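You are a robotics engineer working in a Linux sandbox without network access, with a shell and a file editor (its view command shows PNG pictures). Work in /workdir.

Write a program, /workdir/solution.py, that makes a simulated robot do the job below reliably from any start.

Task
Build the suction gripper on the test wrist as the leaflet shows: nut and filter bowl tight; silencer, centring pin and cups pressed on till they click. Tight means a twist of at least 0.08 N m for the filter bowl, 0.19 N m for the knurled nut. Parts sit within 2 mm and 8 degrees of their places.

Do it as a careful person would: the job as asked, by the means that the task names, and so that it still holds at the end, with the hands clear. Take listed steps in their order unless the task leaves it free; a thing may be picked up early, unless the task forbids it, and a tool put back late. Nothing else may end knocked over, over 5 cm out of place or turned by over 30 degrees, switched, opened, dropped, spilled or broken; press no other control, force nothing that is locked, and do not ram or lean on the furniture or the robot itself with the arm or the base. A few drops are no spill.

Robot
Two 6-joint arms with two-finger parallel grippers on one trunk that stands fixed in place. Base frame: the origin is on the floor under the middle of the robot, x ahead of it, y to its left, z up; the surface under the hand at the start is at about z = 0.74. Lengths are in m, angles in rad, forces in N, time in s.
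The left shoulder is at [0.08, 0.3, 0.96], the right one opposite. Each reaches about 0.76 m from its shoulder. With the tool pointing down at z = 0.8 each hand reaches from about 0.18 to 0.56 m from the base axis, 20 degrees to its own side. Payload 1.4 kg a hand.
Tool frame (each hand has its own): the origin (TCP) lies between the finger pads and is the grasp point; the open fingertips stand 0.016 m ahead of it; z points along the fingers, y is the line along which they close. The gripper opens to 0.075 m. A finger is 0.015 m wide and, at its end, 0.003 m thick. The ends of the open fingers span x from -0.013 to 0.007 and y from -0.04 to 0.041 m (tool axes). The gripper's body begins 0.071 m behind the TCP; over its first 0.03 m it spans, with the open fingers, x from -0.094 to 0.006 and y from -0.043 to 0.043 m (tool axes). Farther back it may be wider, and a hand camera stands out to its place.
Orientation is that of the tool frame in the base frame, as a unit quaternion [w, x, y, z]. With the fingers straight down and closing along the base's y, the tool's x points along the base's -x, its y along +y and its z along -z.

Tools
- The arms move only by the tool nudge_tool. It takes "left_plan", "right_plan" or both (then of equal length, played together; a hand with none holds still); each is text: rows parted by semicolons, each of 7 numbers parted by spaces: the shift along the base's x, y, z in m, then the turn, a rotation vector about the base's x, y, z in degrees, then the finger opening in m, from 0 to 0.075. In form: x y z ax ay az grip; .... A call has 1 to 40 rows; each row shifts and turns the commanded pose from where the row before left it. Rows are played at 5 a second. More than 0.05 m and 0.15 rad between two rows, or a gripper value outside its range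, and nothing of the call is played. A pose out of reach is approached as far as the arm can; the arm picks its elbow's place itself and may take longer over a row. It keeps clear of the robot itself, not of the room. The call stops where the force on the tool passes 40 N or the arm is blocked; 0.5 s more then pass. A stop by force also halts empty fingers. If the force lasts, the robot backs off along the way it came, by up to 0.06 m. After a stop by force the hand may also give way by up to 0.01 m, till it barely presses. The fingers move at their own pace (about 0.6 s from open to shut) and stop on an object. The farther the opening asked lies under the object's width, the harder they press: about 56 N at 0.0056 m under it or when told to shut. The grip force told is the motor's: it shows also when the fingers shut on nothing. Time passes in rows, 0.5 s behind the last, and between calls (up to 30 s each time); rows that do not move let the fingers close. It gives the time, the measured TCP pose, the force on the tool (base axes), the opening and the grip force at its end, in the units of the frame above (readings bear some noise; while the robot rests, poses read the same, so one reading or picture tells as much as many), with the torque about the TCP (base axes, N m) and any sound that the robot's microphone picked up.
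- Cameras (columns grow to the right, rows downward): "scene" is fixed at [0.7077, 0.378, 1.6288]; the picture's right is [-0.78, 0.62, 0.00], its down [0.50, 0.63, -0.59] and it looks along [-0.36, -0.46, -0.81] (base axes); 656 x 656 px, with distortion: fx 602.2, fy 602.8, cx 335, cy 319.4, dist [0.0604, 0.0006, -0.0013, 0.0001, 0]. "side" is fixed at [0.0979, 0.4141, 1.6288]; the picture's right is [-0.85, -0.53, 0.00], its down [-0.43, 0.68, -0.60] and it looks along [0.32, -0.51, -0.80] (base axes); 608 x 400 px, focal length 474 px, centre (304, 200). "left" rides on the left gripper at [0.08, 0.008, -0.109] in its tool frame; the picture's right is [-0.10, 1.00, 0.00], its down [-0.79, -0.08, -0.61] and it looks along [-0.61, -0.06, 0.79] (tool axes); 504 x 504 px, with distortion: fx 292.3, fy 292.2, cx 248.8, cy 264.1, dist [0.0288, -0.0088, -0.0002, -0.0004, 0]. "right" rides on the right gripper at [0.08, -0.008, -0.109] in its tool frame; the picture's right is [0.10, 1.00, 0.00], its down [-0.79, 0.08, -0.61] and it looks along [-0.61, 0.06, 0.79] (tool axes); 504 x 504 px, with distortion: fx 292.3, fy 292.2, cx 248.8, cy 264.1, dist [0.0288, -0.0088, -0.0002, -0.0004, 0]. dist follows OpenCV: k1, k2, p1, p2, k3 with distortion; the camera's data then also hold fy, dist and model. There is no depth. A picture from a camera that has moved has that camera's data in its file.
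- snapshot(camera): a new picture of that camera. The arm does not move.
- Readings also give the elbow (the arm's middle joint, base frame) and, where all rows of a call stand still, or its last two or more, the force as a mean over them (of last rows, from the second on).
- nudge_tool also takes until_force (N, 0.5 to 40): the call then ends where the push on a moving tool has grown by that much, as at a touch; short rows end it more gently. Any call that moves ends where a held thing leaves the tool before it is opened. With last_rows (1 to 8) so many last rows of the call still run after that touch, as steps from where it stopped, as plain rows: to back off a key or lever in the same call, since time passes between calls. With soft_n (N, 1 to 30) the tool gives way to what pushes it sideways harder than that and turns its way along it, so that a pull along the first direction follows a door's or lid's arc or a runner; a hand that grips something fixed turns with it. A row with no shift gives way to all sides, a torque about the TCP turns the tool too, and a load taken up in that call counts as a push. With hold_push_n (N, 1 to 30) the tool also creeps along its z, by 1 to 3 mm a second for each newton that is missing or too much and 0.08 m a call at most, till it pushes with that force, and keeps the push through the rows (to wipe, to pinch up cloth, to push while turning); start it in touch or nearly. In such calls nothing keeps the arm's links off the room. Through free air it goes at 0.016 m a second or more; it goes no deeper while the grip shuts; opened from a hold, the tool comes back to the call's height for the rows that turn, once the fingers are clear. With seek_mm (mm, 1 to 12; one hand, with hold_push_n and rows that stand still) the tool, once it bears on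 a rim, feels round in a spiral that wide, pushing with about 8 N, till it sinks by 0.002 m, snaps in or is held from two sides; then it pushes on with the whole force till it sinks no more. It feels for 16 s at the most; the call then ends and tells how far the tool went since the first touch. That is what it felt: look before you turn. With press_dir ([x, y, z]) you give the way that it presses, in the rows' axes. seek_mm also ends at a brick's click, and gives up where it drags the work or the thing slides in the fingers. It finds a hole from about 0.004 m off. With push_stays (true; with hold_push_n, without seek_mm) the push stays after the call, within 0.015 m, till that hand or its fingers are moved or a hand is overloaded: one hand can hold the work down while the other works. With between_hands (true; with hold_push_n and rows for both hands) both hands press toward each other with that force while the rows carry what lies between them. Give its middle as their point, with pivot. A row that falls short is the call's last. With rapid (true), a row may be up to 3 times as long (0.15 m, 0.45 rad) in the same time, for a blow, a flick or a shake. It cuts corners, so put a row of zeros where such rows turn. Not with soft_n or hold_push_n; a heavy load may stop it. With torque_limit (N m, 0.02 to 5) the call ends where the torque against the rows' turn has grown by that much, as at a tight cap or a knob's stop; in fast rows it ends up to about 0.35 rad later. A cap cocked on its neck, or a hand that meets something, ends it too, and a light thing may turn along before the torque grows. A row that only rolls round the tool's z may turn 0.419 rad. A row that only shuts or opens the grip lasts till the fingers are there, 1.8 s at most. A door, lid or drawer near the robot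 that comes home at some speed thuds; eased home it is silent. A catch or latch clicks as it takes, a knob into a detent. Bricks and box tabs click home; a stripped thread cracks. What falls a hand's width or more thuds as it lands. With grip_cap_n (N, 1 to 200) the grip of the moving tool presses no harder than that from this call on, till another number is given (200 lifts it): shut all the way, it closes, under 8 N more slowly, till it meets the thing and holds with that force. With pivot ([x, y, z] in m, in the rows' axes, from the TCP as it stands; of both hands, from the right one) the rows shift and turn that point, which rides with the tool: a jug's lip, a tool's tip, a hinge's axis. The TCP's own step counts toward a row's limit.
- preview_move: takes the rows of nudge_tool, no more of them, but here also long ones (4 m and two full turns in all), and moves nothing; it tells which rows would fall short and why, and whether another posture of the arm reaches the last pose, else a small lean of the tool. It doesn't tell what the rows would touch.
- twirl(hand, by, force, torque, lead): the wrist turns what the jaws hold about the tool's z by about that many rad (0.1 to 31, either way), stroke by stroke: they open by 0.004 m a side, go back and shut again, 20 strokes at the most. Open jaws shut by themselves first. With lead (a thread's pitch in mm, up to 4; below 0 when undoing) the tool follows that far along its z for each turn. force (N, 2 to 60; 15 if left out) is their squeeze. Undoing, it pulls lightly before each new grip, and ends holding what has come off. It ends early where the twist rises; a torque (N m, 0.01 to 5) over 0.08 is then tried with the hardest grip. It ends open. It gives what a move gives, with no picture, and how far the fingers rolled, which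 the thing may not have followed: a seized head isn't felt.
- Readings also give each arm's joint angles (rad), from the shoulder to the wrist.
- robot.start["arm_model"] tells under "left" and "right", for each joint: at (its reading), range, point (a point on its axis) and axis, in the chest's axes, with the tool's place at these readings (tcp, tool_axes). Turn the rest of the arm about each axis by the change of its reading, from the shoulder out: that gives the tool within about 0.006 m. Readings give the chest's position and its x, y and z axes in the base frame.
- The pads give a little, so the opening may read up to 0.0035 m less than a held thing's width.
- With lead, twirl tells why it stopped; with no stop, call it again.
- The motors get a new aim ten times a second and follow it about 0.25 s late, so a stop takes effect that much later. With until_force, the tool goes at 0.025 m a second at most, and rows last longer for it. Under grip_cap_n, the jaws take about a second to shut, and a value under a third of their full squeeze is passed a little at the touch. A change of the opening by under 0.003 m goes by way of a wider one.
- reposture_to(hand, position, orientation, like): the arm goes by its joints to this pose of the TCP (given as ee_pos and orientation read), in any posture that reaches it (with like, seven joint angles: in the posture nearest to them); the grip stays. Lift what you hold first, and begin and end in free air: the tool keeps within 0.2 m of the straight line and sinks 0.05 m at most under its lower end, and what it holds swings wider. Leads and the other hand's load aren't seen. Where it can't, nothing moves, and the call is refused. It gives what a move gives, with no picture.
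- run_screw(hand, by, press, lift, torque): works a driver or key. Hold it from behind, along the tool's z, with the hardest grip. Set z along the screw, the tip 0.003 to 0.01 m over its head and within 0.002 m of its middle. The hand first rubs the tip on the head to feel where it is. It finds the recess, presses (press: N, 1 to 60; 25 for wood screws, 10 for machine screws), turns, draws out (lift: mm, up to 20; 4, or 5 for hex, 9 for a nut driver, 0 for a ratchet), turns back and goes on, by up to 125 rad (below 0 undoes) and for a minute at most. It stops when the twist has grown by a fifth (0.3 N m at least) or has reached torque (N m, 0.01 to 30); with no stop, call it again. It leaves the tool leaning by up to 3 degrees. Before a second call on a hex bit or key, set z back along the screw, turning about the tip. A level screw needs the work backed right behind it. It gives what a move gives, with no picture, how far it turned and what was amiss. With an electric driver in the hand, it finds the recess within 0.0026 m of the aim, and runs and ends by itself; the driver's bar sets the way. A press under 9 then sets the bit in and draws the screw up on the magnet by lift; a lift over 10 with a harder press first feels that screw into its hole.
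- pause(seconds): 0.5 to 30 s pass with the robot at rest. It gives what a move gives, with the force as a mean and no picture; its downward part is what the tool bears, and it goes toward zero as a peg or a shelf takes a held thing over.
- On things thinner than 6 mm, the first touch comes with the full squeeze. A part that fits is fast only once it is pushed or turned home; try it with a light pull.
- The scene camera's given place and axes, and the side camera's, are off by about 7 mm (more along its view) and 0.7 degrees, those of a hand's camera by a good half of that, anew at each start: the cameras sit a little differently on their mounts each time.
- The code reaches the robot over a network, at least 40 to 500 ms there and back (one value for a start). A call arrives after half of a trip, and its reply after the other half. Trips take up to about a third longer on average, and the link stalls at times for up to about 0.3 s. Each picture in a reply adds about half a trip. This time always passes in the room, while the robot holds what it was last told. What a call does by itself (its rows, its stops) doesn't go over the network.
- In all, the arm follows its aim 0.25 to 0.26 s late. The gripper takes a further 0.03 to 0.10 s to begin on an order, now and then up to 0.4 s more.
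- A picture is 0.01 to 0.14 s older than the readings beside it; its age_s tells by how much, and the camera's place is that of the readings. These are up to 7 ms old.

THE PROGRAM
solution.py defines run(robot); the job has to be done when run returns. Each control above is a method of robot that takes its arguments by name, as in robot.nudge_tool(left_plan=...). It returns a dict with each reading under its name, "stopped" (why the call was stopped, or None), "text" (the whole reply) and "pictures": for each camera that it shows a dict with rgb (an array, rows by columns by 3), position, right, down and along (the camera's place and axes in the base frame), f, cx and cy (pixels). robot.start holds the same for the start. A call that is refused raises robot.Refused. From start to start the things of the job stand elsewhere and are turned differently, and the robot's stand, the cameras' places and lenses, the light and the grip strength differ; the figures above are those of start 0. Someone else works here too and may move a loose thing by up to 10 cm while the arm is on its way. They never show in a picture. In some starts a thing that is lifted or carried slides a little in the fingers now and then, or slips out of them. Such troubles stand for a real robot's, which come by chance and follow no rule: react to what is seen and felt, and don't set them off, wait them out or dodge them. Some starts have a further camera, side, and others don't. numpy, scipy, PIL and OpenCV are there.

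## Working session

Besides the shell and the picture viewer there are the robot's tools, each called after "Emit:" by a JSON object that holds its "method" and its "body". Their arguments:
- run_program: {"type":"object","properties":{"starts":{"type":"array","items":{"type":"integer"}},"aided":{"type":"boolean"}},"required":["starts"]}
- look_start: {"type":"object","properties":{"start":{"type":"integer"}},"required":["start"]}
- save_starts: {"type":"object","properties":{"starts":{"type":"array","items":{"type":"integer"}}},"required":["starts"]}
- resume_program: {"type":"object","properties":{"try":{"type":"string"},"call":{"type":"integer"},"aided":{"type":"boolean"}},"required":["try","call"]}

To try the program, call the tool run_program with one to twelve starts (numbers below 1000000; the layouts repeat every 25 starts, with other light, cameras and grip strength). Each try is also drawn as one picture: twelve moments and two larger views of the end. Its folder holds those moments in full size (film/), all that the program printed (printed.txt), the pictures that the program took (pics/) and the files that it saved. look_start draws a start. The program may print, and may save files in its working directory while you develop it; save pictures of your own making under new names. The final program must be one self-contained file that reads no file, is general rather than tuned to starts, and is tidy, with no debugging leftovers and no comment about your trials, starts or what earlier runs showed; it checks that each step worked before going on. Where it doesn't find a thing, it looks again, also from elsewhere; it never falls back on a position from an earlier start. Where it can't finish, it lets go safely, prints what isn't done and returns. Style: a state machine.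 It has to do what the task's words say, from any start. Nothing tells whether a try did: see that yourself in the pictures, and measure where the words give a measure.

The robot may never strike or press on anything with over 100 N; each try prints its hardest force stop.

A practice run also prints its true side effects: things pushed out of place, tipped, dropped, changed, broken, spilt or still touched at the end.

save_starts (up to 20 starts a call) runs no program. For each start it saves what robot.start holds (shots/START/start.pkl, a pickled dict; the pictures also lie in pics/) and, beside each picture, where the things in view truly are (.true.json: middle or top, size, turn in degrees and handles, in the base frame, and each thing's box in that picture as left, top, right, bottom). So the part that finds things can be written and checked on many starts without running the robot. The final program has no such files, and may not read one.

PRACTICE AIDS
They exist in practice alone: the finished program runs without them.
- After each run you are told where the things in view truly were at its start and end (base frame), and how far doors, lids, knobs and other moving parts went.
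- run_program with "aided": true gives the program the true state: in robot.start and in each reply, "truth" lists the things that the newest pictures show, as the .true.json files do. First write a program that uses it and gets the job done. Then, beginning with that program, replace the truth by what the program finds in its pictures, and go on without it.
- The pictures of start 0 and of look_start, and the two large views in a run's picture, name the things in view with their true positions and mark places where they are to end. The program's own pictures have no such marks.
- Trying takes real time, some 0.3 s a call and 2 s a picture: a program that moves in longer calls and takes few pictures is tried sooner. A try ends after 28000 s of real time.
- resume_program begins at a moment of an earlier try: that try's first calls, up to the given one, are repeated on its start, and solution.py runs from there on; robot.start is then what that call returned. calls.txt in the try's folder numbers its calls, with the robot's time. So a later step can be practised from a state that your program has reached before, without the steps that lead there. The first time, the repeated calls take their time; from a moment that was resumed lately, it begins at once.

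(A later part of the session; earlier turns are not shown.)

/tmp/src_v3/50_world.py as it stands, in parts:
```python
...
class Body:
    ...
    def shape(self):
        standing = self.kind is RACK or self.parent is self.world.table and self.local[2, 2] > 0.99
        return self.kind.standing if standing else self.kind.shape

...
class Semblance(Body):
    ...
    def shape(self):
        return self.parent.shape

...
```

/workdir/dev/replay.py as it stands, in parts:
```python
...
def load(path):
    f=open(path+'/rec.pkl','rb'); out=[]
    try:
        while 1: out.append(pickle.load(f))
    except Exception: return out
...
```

```bash
cd /workdir; ls runs/037_start308/pics | grep png | tail -28 | tr '\n' ' '; python - <<'E'
import cv2,glob,numpy as np,json
fs=sorted(glob.glob('runs/037_start308/pics/*.png'))[-24:]
ims=[]
for f in fs:
    im=cv2.imread(f); im=cv2.resize(im,(320,320)); cv2.putText(im,f.split('/')[-1],(5,20),0,.6,(0,255,255),2); ims.append(im)
    d=json.load(open(f[:-3]+'json')); print(f.split('/')[-1],np.round(d['position'],3),np.round(d['along'],2))
cv2.imwrite('v/f308.png',np.vstack([np.hstack(ims[k:k+6]) for k in range(0,24,6)]))
E
cat src/60_arm.py
```

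```text
151_left.png 153_left.png 157_left.png 160_left.png 162_left.png 164_left.png 168_left.png 174_right.png 179_right.png 184_left.png 187_left.png 189_left.png 191_left.png 195_left.png 198_left.png 200_left.png 204_left.png 206_left.png 209_left.png 213_left.png 215_left.png 217_left.png 222_left.png 224_left.png 226_left.png 230_left.png 233_left.png 235_left.png 162_left.png [0.508 0.127 0.867] [-0.19 -0.7  -0.69]
164_left.png [0.507 0.128 0.86 ] [-0.19 -0.7  -0.69]
168_left.png [0.508 0.128 0.89 ] [-0.2  -0.7  -0.69]
174_right.png [ 0.45  -0.074  0.873] [ 0.18  0.84 -0.51]
179_right.png [ 0.352 -0.061  0.954] [ 0.64  0.57 -0.52]
184_left.png [0.467 0.122 0.922] [ 0.66 -0.61 -0.45]
187_left.png [0.575 0.182 0.82 ] [-0.01 -1.   -0.08]
189_left.png [0.575 0.179 0.818] [-0.02 -1.   -0.08]
191_left.png [0.575 0.178 0.816] [-0.01 -1.   -0.09]
195_left.png [0.577 0.178 0.819] [-0.03 -1.   -0.08]
198_left.png [0.578 0.18  0.817] [-0.   -1.   -0.08]
200_left.png [0.578 0.179 0.816] [ 0.01 -1.   -0.08]
204_left.png [0.579 0.178 0.818] [-0.02 -1.   -0.06]
206_left.png [0.579 0.177 0.817] [-0.   -1.   -0.07]
209_left.png [0.58  0.177 0.816] [ 0.01 -1.   -0.08]
213_left.png [0.584 0.18  0.819] [-0.01 -1.   -0.06]
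215_left.png [0.584 0.179 0.817] [-0.   -1.   -0.08]
217_left.png [0.584 0.179 0.816] [ 0.01 -1.   -0.09]
222_left.png [0.582 0.174 0.818] [-0.02 -1.   -0.06]
224_left.png [0.582 0.174 0.816] [-0.01 -1.   -0.08]
226_left.png [0.583 0.177 0.815] [ 0.01 -1.   -0.08]
230_left.png [0.582 0.175 0.818] [-0.01 -1.   -0.07]
233_left.png [0.582 0.175 0.816] [-0.   -1.   -0.08]
235_left.png [0.584 0.178 0.815] [ 0.01 -1.   -0.08]
# ---------------------------------------------------------------- driving an arm

WIDE_OPEN, CLEAR = 0.075, 0.03
STIFFNESS = np.array([80.0, 80.0, 80.0, 10.0, 10.0, 10.0])
JOINT_JUMP = 0.004
SHOULDER = np.eye(6)[1]
BLOCKED_LAG = np.array([18, 22, 22, 30, 30, 30]) * 0.001


def read_pose(reply, side):
    w, x, y, z = reply[side + "_orientation"]
    return frame(reply[side + "_ee_pos"], Rotation.from_quat([x, y, z, w]).as_matrix())


def base_step(pose, other):
    """Shift and turn from one pose to the other, in base axes."""
    return np.r_[other[:3, 3] - pose[:3, 3], rotation_vector(other[:3, :3] @ pose[:3, :3].T)]


def eased(rows):
    even = np.arange(1, rows + 1) / rows
    return (1 - np.cos(np.pi * even)) * 0.35 + 0.3 * even


class Stopped(Trouble):
    """The robot ended a move early."""


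class Friction:
    """For each joint, the middle and half the width of the band within which its aim doesn't move it, and how far
    its small steps scatter."""

    def __init__(self):
        self.band = np.c_[[0, -3, -3, 0, 0, 0], [7, 23, 14, 18, 13, 13]] * 0.001
        self.covariance = np.tile(np.diag([0.005, 0.004]) ** 2, (6, 1, 1))
        self.scatter = np.full(6, 0.4 * JOINT_JUMP)

    def overshot(self, by):
        self.scatter = np.maximum(0.8 * self.scatter, np.maximum(0.4 * by, 0.4 * JOINT_JUMP))

    def lead(self, signs):
        return self.band[:, 0] + signs * self.band[:, 1]

    def drift(self, amount):
        self.covariance += amount * np.diag([0.003, 0.0015]) ** 2

    def learn(self, lags, signs):
        """Takes in the lags of the joints that have just come to rest in free air."""
        for joint in np.flatnonzero(signs):
            rates, covariance = np.array([1, signs[joint]]), self.covariance[joint]
            gain = covariance @ rates / (rates @ covariance @ rates + 0.002 ** 2)
            self.band[joint] += gain * np.clip(lags[joint] - rates @ self.band[joint], -0.015, 0.015)
            covariance -= np.outer(gain, rates @ covariance)
        self.band[:, 1] = np.maximum(self.band[:, 1], 0.002)


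class Arm:
    """Plays joint paths. The aim runs ahead of each moving joint by what its friction takes."""

    def __init__(self, robot, world, side):
        self.robot, self.side, self.chain = robot, side, Chain(robot.start, side)
        tool = read_pose(robot.start, side)
        self.aim = self.chain.solve(tool)[0]
        self.hand = Hand(world, self.chain, self.aim)
        self.mount = inverse(tool) @ Picture(robot.start["pictures"][side]).pose
        self.camera = Body(world, None, self.hand, self.mount, spread((2, 2.2, 4.5), 0.25))
        self.semblance, self.friction = Semblance(world), Friction()
        self.grip, self.load, self.span, self.touching, self.clicked = WIDE_OPEN, None, 0.0, False, False
        self.read(robot.start)
        self.reset_aim()

    @property
    def joints(self):
        return self.hand.joints

    @property
    def lag(self):
        return self.aim - self.joints - self.sag(self.joints)

    @property
    def blocked(self):
        """Whether more than friction holds a joint back."""
        return (np.abs(self.lag - self.friction.lead(0)) - self.friction.band[:, 1] > BLOCKED_LAG).any()

    def sag(self, joints):
        """How far the aim must lie off the joints to bear the load."""
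        return self.chain.rates(joints)[2] / STIFFNESS * self.load.kind.weight if self.load else 0.0

    def read(self, reply):
        self.reply, self.opening = reply, reply[self.side + "_opening"]
        self.listen(reply)
        self.hand.shape = hand_shape(round(self.opening / MM, 1), camera=False)
        self.hand.move(self.chain.solve(read_pose(reply, self.side))[0])
        return reply

    def listen(self, reply):
        heard = [line for line in reply.get("text", "").splitlines() if line.startswith("heard")]
        self.clicked |= any("snap" in line or "click" in line for line in heard)
        return reply

    def reset_aim(self):
        """Makes the place where the arm rests its aim again; after a stop, the aim isn't known."""
        reply = self.read(self.robot.pause(seconds=0.5))
        self.aim = self.joints
        with contextlib.suppress(self.robot.Refused):
            self.read(self.robot.reposture_to(hand=self.side, position=reply[self.side + "_ee_pos"],
                                              orientation=reply[self.side + "_orientation"],
                                              like=reply[self.side + "_joint angles"]))

    def picture(self):
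        picture = Picture(self.listen(self.robot.snapshot(camera=self.side))["pictures"][self.side])
        self.hand.move(self.chain.solve(picture.pose @ inverse(self.mount))[0])
        return picture

    def play(self, aims, grips=None, touching=False, **options):
        """Sends the aims as rows, in as many calls as it takes."""
        rows, last = [], self.aim
        for aim, grip in zip(aims, np.broadcast_to(self.grip if grips is None else grips, len(aims))):
            step = base_step(self.chain.pose(last), self.chain.pose(aim))
            parts = int(max(np.linalg.norm(step[:3]) / 0.048, np.linalg.norm(step[3:]) / 0.145)
                        / (3 if options.get("rapid") else 1)) + 1
            rows += [np.r_[step[:3] / parts, step[3:] / parts / DEG, grip]] * parts
            last, self.grip = aim, grip
        self.aim = last
        for first in range(0, len(rows), 40):
            plan = "; ".join(" ".join(f"{value:.7f}" for value in row) for row in rows[first:first + 40])
            reply = self.read(self.robot.nudge_tool(**{self.side + "_plan": plan}, **options))
            if reply["stopped"] or "out of reach" in reply["text"]:
                self.reset_aim()
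                self.hand.strain(3)
                self.touching = True
                raise Stopped(reply["stopped"] or f"the {self.side} arm fell short")
        if touching or self.touching:
            self.hand.strain(3 if touching else 1)
        self.touching = touching
        return self.reply

    def leading(self, path):
        """The aims that make the joints follow a path of readings, and the way in which each last moves."""
        aims, last, signs = [], self.joints, np.zeros(6)
        rest = np.clip(self.lag, self.friction.lead(-1), self.friction.lead(1))
        for joints in path:
            signs = np.where(np.abs(joints - last) < 2e-5, signs, np.sign(joints - last))
            aims.append(joints + self.sag(joints) + np.where(signs, self.friction.lead(signs), rest))
            last = joints
        return np.array(aims), signs

    def follow(self, path, force=0.0, touching=False, **options):
        """Moves along a path. A downward force on the load grows evenly on the way."""
        start, (aims, signs) = self.joints, self.leading(path)
        if force:
            rates = self.chain.rates(self.joints, self.load.pose[:3, 3] if self.load else None)
            aims = aims - np.outer(np.linspace(0, force, len(aims) + 1)[1:], rates[2] / STIFFNESS)
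        self.play(list(aims) + [aims[-1]], touching=touching or force > 0, **options)
        self.friction.drift(min(np.abs(self.joints - start).sum(), 1) + 0.05)
        if not self.touching:
            ran = signs * (self.joints - np.vstack([start, path])[-7:][0]) > JOINT_JUMP
            self.friction.learn(self.lag, signs * ran)

    def legs(self, stations, speed=1.0):
        """Rows of joints that pass the stations, slowing at each."""
        path, last = [], self.joints
        for station in stations:
            poses = self.chain.pose(np.linspace(last, station, 5))
            steps = np.array([base_step(a, b) for a, b in zip(poses, poses[1:])])
            length = max(np.linalg.norm(steps[:, :3], axis=1).sum() / 0.032,
                         np.linalg.norm(steps[:, 3:], axis=1).sum() / 0.1, np.abs(station - last).max() / 0.13)
            path += list(last + eased(int(length / speed) + 2)[:, None] * (station - last))
            last = station
        return path

    def line(self, pose, pace=0.012):
        """Rows of joints that take the tool straight to the pose."""
        start = self.hand.pose
        step = base_step(start, pose)
        shares = eased(int(max(np.linalg.norm(step[:3]) / pace, np.linalg.norm(step[3:]) / (5 * pace))) + 2)
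        poses = np.array([frame(start[:3, 3] + s * step[:3], rotation(s * step[3:]) @ start[:3, :3]) for s in shares])
        joints, room = self.hand.solve(poses)
        if room[-1] < 0.01:
            raise Trouble("a place is out of reach")
        return list(joints + shares[:, None] * (self.hand.joints_for(pose) - joints[-1]))

    def clear_of(self, pose):
        """The pose a little higher or, where that is out of reach, a little back along the fingers."""
        raised = shifted(pose, UP * CLEAR)
        return raised if self.hand.solve(raised)[1] > JOINT_ROOM else pose @ frame(-UP * CLEAR)

    def inch(self, step, rows=3, **options):
        """Moves some joints by a small step and leaves the others alone."""
        signs = np.sign(step)
        edge = self.joints + self.sag(self.joints) + self.friction.lead(signs)
        edge = np.where(signs * (edge - self.aim) > 0, edge, self.aim)
        self.play([edge + step * min(k / rows, 1) for k in range(rows + 2)], **options)

    def miss(self, pose, point):
        """Shift of a point of the tool and turn that are still needed to reach the pose, in base axes."""
        return np.r_[apply(pose, point) - apply(self.hand.pose, point), base_step(self.hand.pose, pose)[3:]]

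    def trim(self, pose, point, allowed, tries=4):
        """Brings a point of the tool to its place within the allowed errors, with as few joints as will do it."""
        for _ in range(tries):
            miss = self.miss(pose, point) / allowed
            if np.linalg.norm(miss) < 1 or self.blocked:
                break
            rates = self.chain.rates(self.joints, apply(self.hand.pose, point)) / allowed[:, None]
            choices = []
            for used in list(itertools.product((0, 1), repeat=6))[1:]:
                step = np.linalg.lstsq(rates * used, miss, rcond=1e-6)[0] * used
                scatter = np.where(np.abs(step) < JOINT_JUMP, 1.5, 1) * self.friction.scatter * used
                choices.append((((miss - rates @ step) ** 2).sum() + ((rates * scatter) ** 2).sum(), step))
            step = min(choices, key=lambda choice: choice[0])[1]
            goal = self.joints + step - (self.hand.bend(self.joints + 2 * step) - self.hand.bent) * (step != 0)
            self.inch(goal - self.joints)
            self.friction.overshot((self.joints - goal) * np.sign(step))

    def relax(self, opening=None):
        """Takes all strain out of the arm, then moves the fingers."""
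        aim = self.joints + self.friction.lead(0)
        self.play([self.aim + share * (aim - self.aim) for share in (0.5, 1, 1)])
        if opening is not None:
            self.set_grip(opening)

    def set_grip(self, opening, **options):
        self.play([self.aim], opening, touching=self.touching, **options)
```

View /workdir/v/f308.png

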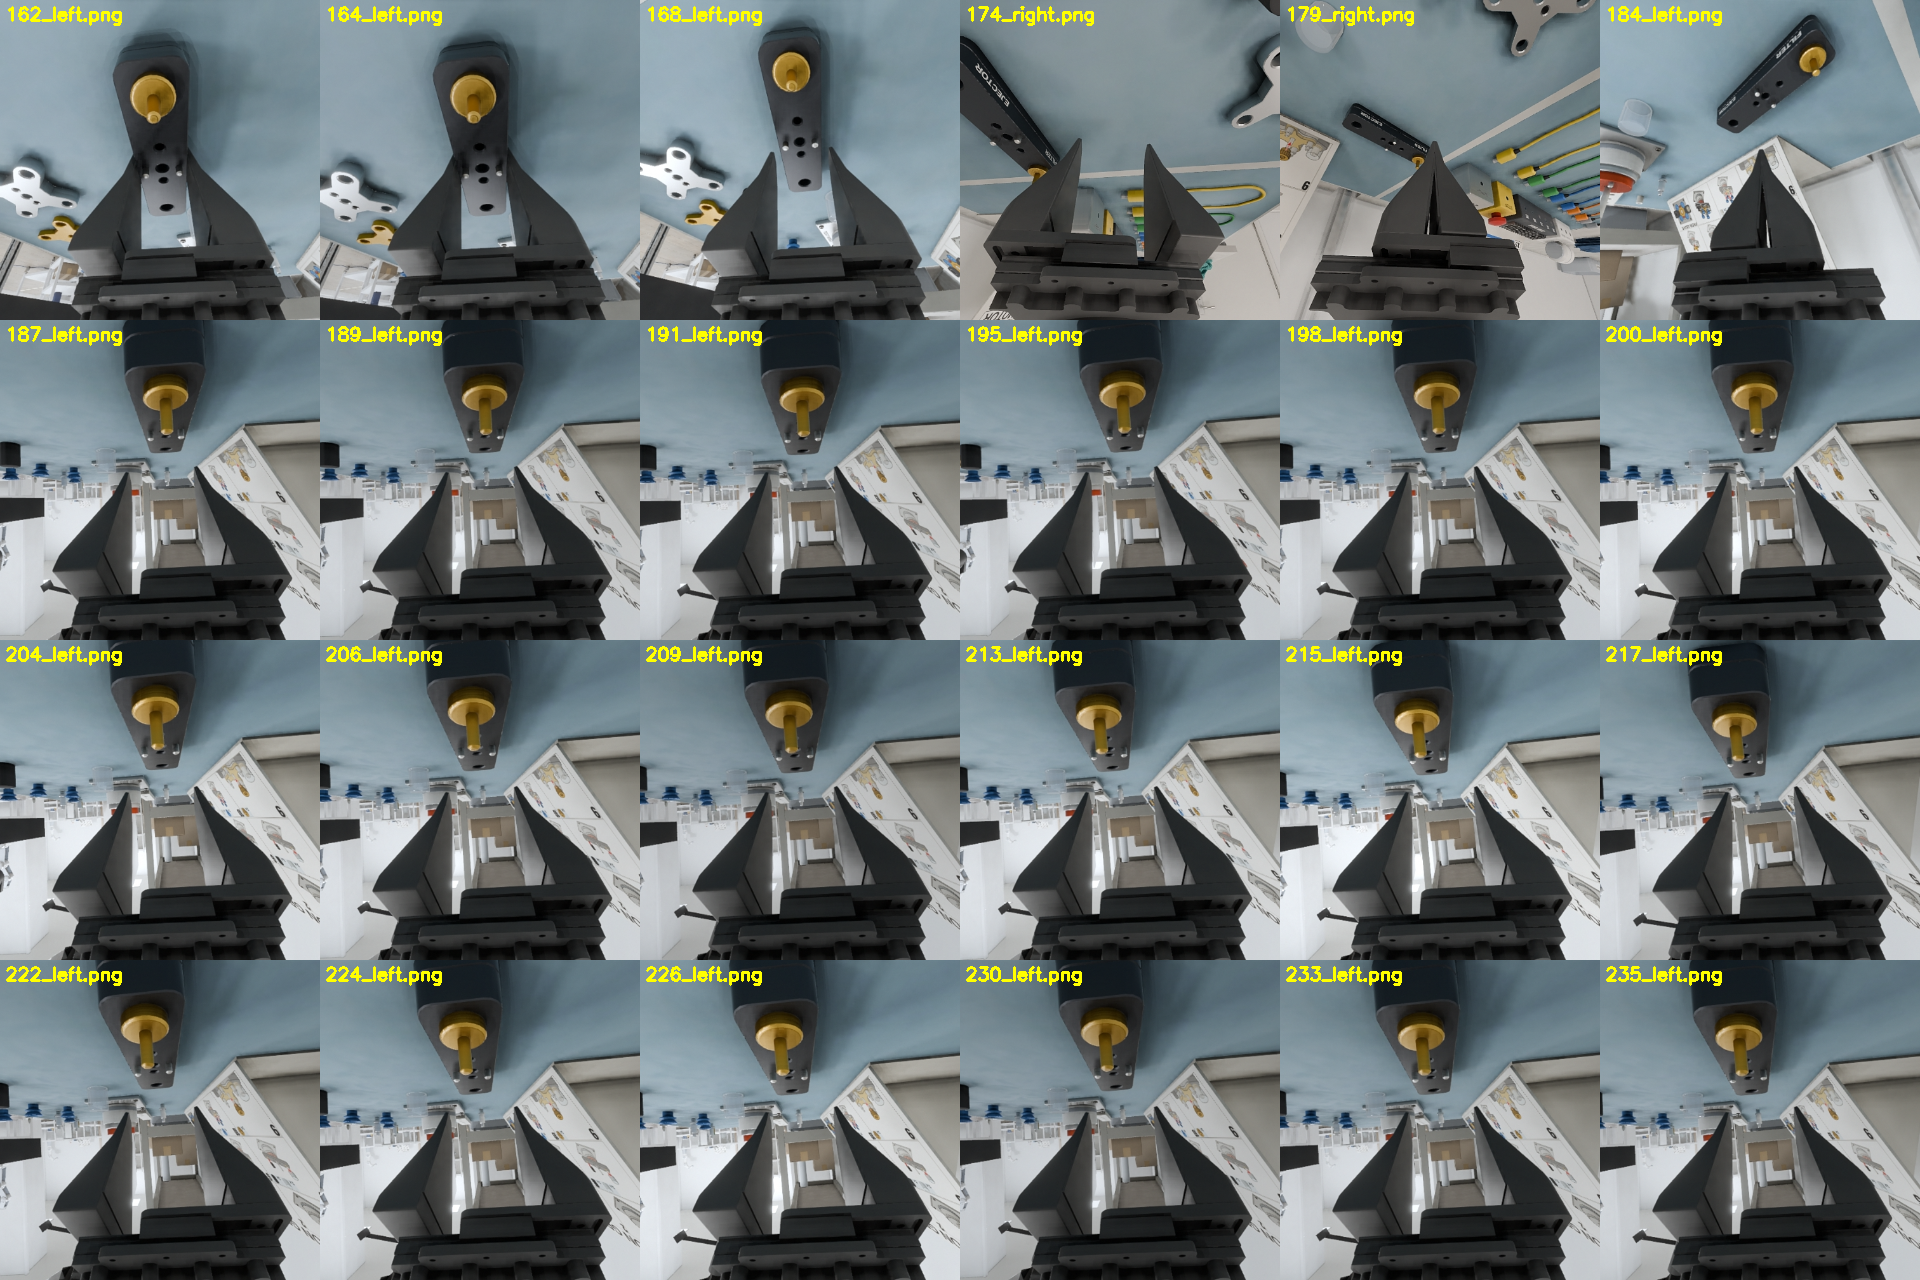

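Emit:
{"method": "save_starts", "body": {"starts": [308,319]}}

```text
shots/308: start.pkl, pics/000_scene.true.json, pics/000_right.true.json, pics/000_left.true.json, pics/000_side.true.json
shots/319: start.pkl, pics/000_scene.true.json, pics/000_right.true.json, pics/000_left.true.json, pics/000_side.true.json
```

```bash
cd /workdir; ls runs/037_start308/film; python - <<'E'
import cv2,glob,numpy as np
fs=sorted(glob.glob('runs/037_start308/film/*'))
print(fs)
a=cv2.imread([f for f in fs if f.endswith('png') or f.endswith('jpg')][10]); b=cv2.imread('runs/037_start308/pics/000_scene.png'); c=cv2.imread('runs/037_start308/pics/000_side.png')
print(a.shape,b.shape,c.shape)
a=cv2.resize(a,(800,800)); b=cv2.resize(b,(800,800)); c=cv2.resize(c,(1600,int(1600*c.shape[0]/c.shape[1])))
cv2.imwrite('v/f308b.png',np.vstack([np.hstack([a,b]),c]))
E
cat src/25_parts.py src/40_kinematics.py
```

```text
00_0s.png
01_17s.png
02_40s.png
03_66s.png
04_85s.png
05_101s.png
06_121s.png
07_144s.png
08_175s.png
09_226s.png
10_269s.png
11_314s.png
['runs/037_start308/film/00_0s.png', 'runs/037_start308/film/01_17s.png', 'runs/037_start308/film/02_40s.png', 'runs/037_start308/film/03_66s.png', 'runs/037_start308/film/04_85s.png', 'runs/037_start308/film/05_101s.png', 'runs/037_start308/film/06_121s.png', 'runs/037_start308/film/07_144s.png', 'runs/037_start308/film/08_175s.png', 'runs/037_start308/film/09_226s.png', 'runs/037_start308/film/10_269s.png', 'runs/037_start308/film/11_314s.png']
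(400, 640, 3) (656, 656, 3) (400, 608, 3)
# ---------------------------------------------------------------- the parts, the fixtures and the hand

MAT = 1.2
DOWNWARD = np.diag([-1.0, 1.0, -1.0])
SQUARE = np.array([(1, 1), (-1, 1), (-1, -1), (1, -1)])
STEM_PLACES = 25.46 * SQUARE
COUPLING_PINS = [(-20, 0), (14, 0)]
EJECTOR_PINS = [(0, -12), (0, 12)]
FILTER_PLACE, NOZZLE_PLACE, DOWEL_PLACE = (-56, 0), (56, 0), (0, -20)


def wrist_shape(foot):
    plate = SQUARE * (55, 49.85)
    shape = Shape().outline(plate, 7.6).outline(plate, foot, 0.5).prism(plate, 0, 7.6)
    for corner in SQUARE * (47, 41.9):
        shape.turned([(3.9, 7.6, 0), (3.9, 10.9)], corner)
    shape.turned([(33, 7.6), (33, 14.6, 0), (35.1, 14.6), (35.1, 22.8), (35.1, 46.3), (31.4, 46.3, 0), (31.4, 55)])
    shape.turned([(3.93, 55), (3.93, 112.4), (3.93, 142.4, 0), (3.1, 145.2)])
    return shape.turned([(2.83, 55), (2.83, 62.7)], DOWEL_PLACE)


def rack_shape(foot):
    shape = Shape().outline(SQUARE * (100, 17), 15).prism(SQUARE * (100, 17), 0, 16)
    shape.outline(SQUARE * (113, 18), 3, 0.5).prism(SQUARE * (115, 18), 0, 7)
    for k in range(-2, 3):
        shape.ring(5.2, 15, (40 * k, 0), 2)
    return shape


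def board_shape(foot):
    """The leaflet's board, which leans back on a stand."""
    low, halfway, top = (np.array([(-211, 0, 2), (211, 0, 2)]) + np.array([0, 0.5, 0.866]) * h for h in (0, 200, 310))
    shape = Shape().line(*low, pitch=3).line(low[0], halfway[0], pitch=3).line(low[1], halfway[1], pitch=3)
    return shape.lump(np.vstack([low, top, low * (1, 1, 0), top * (1, 1, 0)]))


def coupling_shape(foot):
    shape = Shape().turned([(27.8, foot), (27.8, 12)]).ring(4, 12).ring(3, 12, DOWEL_PLACE)
    for place in COUPLING_PINS:
        shape.turned([(3, 12), (3, 19)], place)
    return shape


def ejector_shape(foot):
    outline = rounded_box(72, 18, 7.9)
    shape = Shape().outline(outline, 22).outline(outline, foot, 0.5).prism(outline, 0, 22)
    shape.ring(3.9, 22).ring(5.9, 22, NOZZLE_PLACE)
    for place in COUPLING_PINS:
        shape.ring(2.95, 22, place)
    for place in EJECTOR_PINS:
        shape.turned([(2.5, 22), (2.5, 29)], place)
    return shape.turned([(11, 22), (11, 27.5), (2.75, 27.5), (2.75, 43.8)], FILTER_PLACE)


def cross_shape(foot, height, bore):
    arc = np.linspace(-np.pi / 4, 3 * np.pi / 4, 11)
    arm = np.vstack([(21.1, 6.96), np.c_[np.cos(arc), np.sin(arc)] * 10 + STEM_PLACES[0], (6.96, 21.1)])
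    arms = [arm @ rotation(UP * k * np.pi / 2)[:2, :2].T for k in range(4)]
    shape = Shape().outline(np.vstack(arms), height).outline(np.vstack(arms), foot, 0.5).ring(4, height)
    shape.prism(np.vstack([arm[[0, -1]] for arm in arms]), 0, height)
    for arm, place in zip(arms, STEM_PLACES):
        shape.prism(arm[[0, 1, 3, 5, 7, 9, 11, 12]], 0, height).ring(bore, height, place)
    return shape


def manifold_shape(foot):
    return cross_shape(foot, 12, 4.9).ring(2.5, 12, EJECTOR_PINS[0]).ring(2.5, 12, EJECTOR_PINS[1])


def round_shape(profile, top_bore=0.0, mouth=0.0, contrast=1.0):
    def build(foot):
        shape = Shape(contrast).turned([(profile[0][0], foot)] + profile)
        if top_bore:
            shape.ring(top_bore, profile[-1][1])
        return shape.ring(mouth, 0, weight=np.clip(12 / mouth, 1, 2.5)) if mouth and not foot else shape
    return build


class Kind:
    """A sort of thing: its model, a point of telling colour, where the pads take it (width, heights), after what turn
    it looks the same (period) and after what turn it can be gripped again (square).

    A round one may also lie on its side, at some leans, or stand on its head, where the pads take it at the height
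    given as inverted. Leaning by its sway, it falls back on its foot.
    """

    def __init__(self, name, build, colour, mark, width=0, heights=(), period=0.0, count=1, square=0.0, weight=0.0,
                 leans=(90,), inverted=None):
        self.name, self.period, self.count, self.square, self.weight = name, period, count, square, weight
        self.standing, self.shape = build(MAT).done(), build(0).done()
        self.colour, self.mark = colour, np.array(mark) * MM
        self.width, self.heights = width * MM, np.array(heights) * MM
        self.flip, self.inverted = frame(UP * self.shape.height, DOWNWARD), inverted and inverted * MM
        self.rests, self.sway = [np.eye(4)], 0.0
        if not period:
            self.rests += [grounded(self.shape, frame(axes=rotation((0, lean * DEG, 0)))) for lean in leans]
            self.rests += [self.flip] * bool(inverted)
            self.sway = np.arctan2(self.shape.walls[0, 2], self.shape.height / 2) / 2

    def settled(self, pose):
        """The pose in which it comes to rest from this one over the table."""
        sinking = min((lean_of(rest) - lean_of(pose) for rest in self.rests), key=abs)
        axes = rotation(unit(np.cross(UP, pose[:3, 2])) * sinking) @ pose[:3, :3]
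        return grounded(self.shape, frame(pose[:3, 3], axes))


def grounded(shape, pose):
    return shifted(pose, -UP * apply(pose, shape.corners)[:, 2].min())


WRIST = Kind("test wrist", wrist_shape, "steel", (0, 0, 55), period=2 * np.pi)
RACK = Kind("rack", rack_shape, "steel", (0, 0, 15), period=np.pi)
BOARD = Kind("leaflet", board_shape, "white", (0, 0, 2), period=2 * np.pi)
COUPLING = Kind("coupling", coupling_shape, "red", (0, 10, 12), 56, [4.5, 2.5, 6.5], 2 * np.pi, weight=1.0)
EJECTOR = Kind("ejector body", ejector_shape, "brass", (-56, 0, 27.5), 36, [6, 11], 2 * np.pi, square=np.pi, weight=3.3)
MANIFOLD = Kind("manifold", manifold_shape, "black", (0, 0, 12), 42.2, [6.3], np.pi, square=np.pi / 2, weight=1.0)
KEEPER = Kind("keeper plate", lambda foot: cross_shape(foot, 8, 6), "brass", (0, 0, 8), 42.2, [1.8], np.pi / 2,
              square=np.pi / 2, weight=1.0)
ELEMENT = Kind("filter element", round_shape([(7.5, 20)], 2.9, 2.9), "white", (0, 0, 9), 15, [6, 11])
CARTRIDGE = Kind("nozzle cartridge", round_shape([(5.5, 24.2, 0), (5.7, 24.2, 2), (5.7, 29.2, 0), (5.3, 29.8)]),
                 "green", (0, 0, 27.5), 11.4, [18])
BOWL = Kind("filter bowl", round_shape([(14.3, 32.7)], mouth=12.3, contrast=0.6), "clear", (0, 0, 16), 28.6, [14],
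            inverted=8)
SILENCER = Kind("silencer", round_shape([(9.65, 27.9)], mouth=6.3), "black", (0, 0, 14), 19.3, [11], inverted=6)
STEM = Kind("cup stem", round_shape([(4.6, 10.5, 0), (7.8, 10.5, 0.5), (7.8, 13.6), (5.95, 13.6, 0), (5.95, 35),
                                     (3.46, 35, 0), (3.46, 44.3)]), "steel", (0, 0, 22), 12, [21], count=4, leans=[95])
NUT = Kind("knurled nut", round_shape([(8.5, 10.8, 0), (12, 10.8), (12, 22)], 4, 4.4), "brass", (0, 0, 11), 24, [10],
           inverted=2)
PIN = Kind("centring pin", round_shape([(7.4, 12.2), (3, 12.2, 0), (3, 20.4, 0), (0.9, 24)], mouth=4.3), "white",
           (0, 0, 9), 14.8, [2.5, 6], leans=[90, 117])
CUP = Kind("suction cup", round_shape([(8, 9.1, 0), (13, 12.4), (9.7, 16, 0), (13.85, 22.4)], mouth=3.5), "blue",
           (0, 0, 14), 27, [8], count=4, leans=[67, 76], inverted=2)
PLAIN_TUBES = {BOWL: 12.3 * MM, SILENCER: 6.3 * MM}
LEDGES = [(WRIST, (0.055, 0.04985), 7.6 * MM), (RACK, (0.113, 0.018), 3.8 * MM), (RACK, (0.1, 0.017), 15 * MM)]
FIXTURES, FACING = [WRIST, RACK, BOARD], -np.pi / 2
PARTS = [COUPLING, EJECTOR, ELEMENT, CARTRIDGE, BOWL, SILENCER, MANIFOLD, STEM, KEEPER, NUT, PIN, CUP]

FINGER_Z = np.array([16, 12, 7, 1, -6, -14, -24, -36, -48, -61.5])
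FINGER_FAR = np.array([-4.4, -8.2, -12.7, -17.9, -22.3, -27.5, -33.8, -41.7, -64, -92])
FINGER_NEAR = np.interp(FINGER_Z, [0, 16], [8.3, 6.1])
FINGER_THICK = np.array([2.6, 3, 3.3, 3.6, 4.7, 6.2, 10.5, 15.5, 20.5, 27])


@functools.lru_cache(64)
def hand_shape(opening, camera=True):
    """The gripper in the tool frame, for an opening in mm."""
    shape = Shape()
    far, near = np.c_[FINGER_FAR, 0 * FINGER_Z, FINGER_Z], np.c_[FINGER_NEAR, FINGER_THICK, FINGER_Z]
    corners = np.stack([far, far + near * (0, 1, 0), near, near * (1, 0, 1)], 1)
    for side in (-1, 1):
        outline = (np.vstack([far[7::-1], near[0] * (1, 0, 1), near[:9]]) + (0, opening / 2, 0)) * (1, side, 1)
        for a, b in zip(outline, outline[1:]):
            shape.line(a, b, pitch=1.5)
        for rows in ([0, 3, 5], [5, 9]):
            shape.lump((corners[rows].reshape(-1, 3) + (0, opening / 2, 0)) * (1, side, 1))
    shape.prism(SQUARE * (51, 46) + (-44, 0), -190, FINGER_Z[-1])
    if camera:
        shape.prism(SQUARE * (21, 20) + (86, 0), -138, -100).prism(SQUARE * (35, 12) + (35, 0), -130, -104)
    return shape.done()
# ---------------------------------------------------------------- kinematics

REAL_JOINTS = [0, 1, 3, 4, 5, 6]
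MIDDLE = np.array([0, 0, 0, 0, np.pi / 2, 0])
TOOL_DOWN = np.array([0, 0.46, 1.64, 1.04, np.pi / 2, 0])
JOINT_ROOM = 0.07
HAND_BALLS = np.array([(77, 0, -127, 30), (-40, 0, -40, 80)]) * MM
TRUNK_CORNER, POST_RADIUS = np.array([0.104, 0.125, -0.104]), 0.064


def turn_about(axis, angles):
    """Rotation matrices about x (0), y (1) or z (2), one for each angle."""
    matrix = np.zeros(np.shape(angles) + (3, 3))
    a, b = (axis + 1) % 3, (axis + 2) % 3
    matrix[..., axis, axis] = 1
    matrix[..., a, a] = matrix[..., b, b] = np.cos(angles)
    matrix[..., b, a] = np.sin(angles)
    matrix[..., a, b] = -matrix[..., b, a]
    return matrix


class Chain:
    """An arm's geometry: a swivel, three pitch joints, a side swing and a roll. All methods take batches."""

    def __init__(self, start, side):
        model = start["arm_model"][side]
        chest = frame(start["chest position"], np.array(start["chest axes"], float).T)
        mirror = np.sign(-model["axis"][0][2]) ** np.array([1, 0, 0, 0, 1, 1])
        at = (np.array(model["at"])[REAL_JOINTS] - MIDDLE) * mirror + MIDDLE
        points = apply(chest, np.array(model["point"])[REAL_JOINTS])
        axes = unit(np.array(model["axis"])[REAL_JOINTS] @ chest[:3, :3].T)
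        tool = chest @ frame(model["tcp"], np.array(model["tool_axes"]).T)
        self.limits = np.sort((np.array(model["range"])[REAL_JOINTS].T - MIDDLE) * mirror + MIDDLE, axis=0).T
        self.root = np.r_[points[0, :2], points[1, 2]]
        self.offset = np.linalg.norm(points[1] - self.root)
        wrist = points[4] + axes[4] * ((points[5] - points[4]) @ axes[4])
        links = np.diff(np.vstack([points[1:4], wrist]), axis=0)
        self.lengths = np.linalg.norm(links, axis=1)
        level = links @ turn_about(2, -at[0])
        self.bends = wrap(np.arctan2(level[:, 0], level[:, 2]) - np.cumsum(at[1:4])) * (1, 1, 0)
        self.wrist = apply(inverse(tool), wrist) * (1, 0, 1)

    def forward(self, joints):
        """Tool pose, and a point on and the direction of each joint's axis."""
        swivel = turn_about(2, -joints[..., 0])
        pitches = np.cumsum(joints[..., 1:4], -1) + self.bends
        points = [np.broadcast_to(self.root, swivel[..., 0].shape), self.root + self.offset * swivel[..., 0]]
        for k, length in enumerate(self.lengths):
            pitch = pitches[..., k, None]
            points.append(points[-1] + length * (np.sin(pitch) * swivel[..., 0] + np.cos(pitch) * UP))
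        pitched = swivel @ turn_about(1, pitches[..., 2])
        axes = pitched @ turn_about(0, np.pi / 2 - joints[..., 4]) @ turn_about(2, -joints[..., 5])
        pose = np.zeros(axes.shape[:-2] + (4, 4))
        pose[..., :3, :3], pose[..., :3, 3], pose[..., 3, 3] = axes, points[-1] - axes @ self.wrist, 1
        directions = [-swivel[..., 2]] + [swivel[..., 1]] * 3 + [-pitched[..., 0], -axes[..., 2]]
        return pose, np.stack(points + points[-1:], -2), np.stack(directions, -2)

    def pose(self, joints):
        return self.forward(joints)[0]

    def rates(self, joints, point=None):
        """Shift of the point (the TCP if none) and turn of the tool for each joint, in base axes: (6, 6)."""
        pose, points, directions = self.forward(joints)
        return np.c_[np.cross(directions, (pose[:3, 3] if point is None else point) - points), directions].T

    def trunk_gap(self, joints):
        """How far the hand stays from the trunk's slab and from the posts that the arms stand on."""
        pose = self.pose(joints)
        balls = HAND_BALLS[:, :3] @ np.swapaxes(pose[..., :3, :3], -1, -2) + pose[..., None, :3, 3]
        balls[..., 1] = np.abs(balls[..., 1])
        balls -= np.abs(self.root)
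        beyond = balls - TRUNK_CORNER
        slab = np.linalg.norm(np.maximum(beyond, 0), axis=-1) + np.minimum(beyond.max(-1), 0)
        return (np.minimum(slab, np.hypot(balls[..., 0], balls[..., 1]) - POST_RADIUS) - HAND_BALLS[:, 3]).min(-1)

    def room(self, joints):
        """What is left (rad, or its like) before a joint's limit or the trunk stops the arm."""
        room = np.minimum(joints - self.limits[:, 0], self.limits[:, 1] - joints).min(-1)
        return np.minimum(room, JOINT_ROOM + 5 * self.trunk_gap(joints))

    def solve(self, pose, offsets=0.0):
        """Joints, less offsets, for a tool pose, and the room that they leave, also to a straight elbow."""
        axes = pose[..., :3, :3]
        wrist = pose[..., :3, 3] + axes @ self.wrist - self.root
        swivel = -np.arctan2(wrist[..., 1], wrist[..., 0])
        axes = turn_about(2, swivel) @ axes
        swing = np.arccos(np.clip(-axes[..., 1, 2], -1, 1))
        pitch = np.arctan2(axes[..., 0, 2], axes[..., 2, 2]) % (2 * np.pi)
        roll = np.arctan2(-(rest := np.swapaxes(turn_about(1, pitch) @ turn_about(0, np.pi / 2 - swing), -1, -2)
                            @ axes)[..., 1, 0], rest[..., 0, 0])
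        upper, lower, last = self.lengths
        out = np.hypot(wrist[..., 0], wrist[..., 1]) - self.offset - last * np.sin(pitch)
        up = wrist[..., 2] - last * np.cos(pitch)
        stretch = (out ** 2 + up ** 2 - upper ** 2 - lower ** 2) / (2 * upper * lower)
        bend = np.arccos(np.clip(stretch, -1, 1))
        shoulder = np.arctan2(out, up) - np.arctan2(lower * np.sin(bend), upper + lower * np.cos(bend))
        sums = np.stack([shoulder, shoulder + bend, pitch], -1) - self.bends
        joints = np.concatenate([swivel[..., None], np.diff(sums, prepend=0), np.stack([swing, roll], -1)], -1)
        joints = joints - offsets
        return joints, np.minimum(self.room(joints), 0.5 * (bend - 0.3) - np.maximum(stretch - 1, 0))
```

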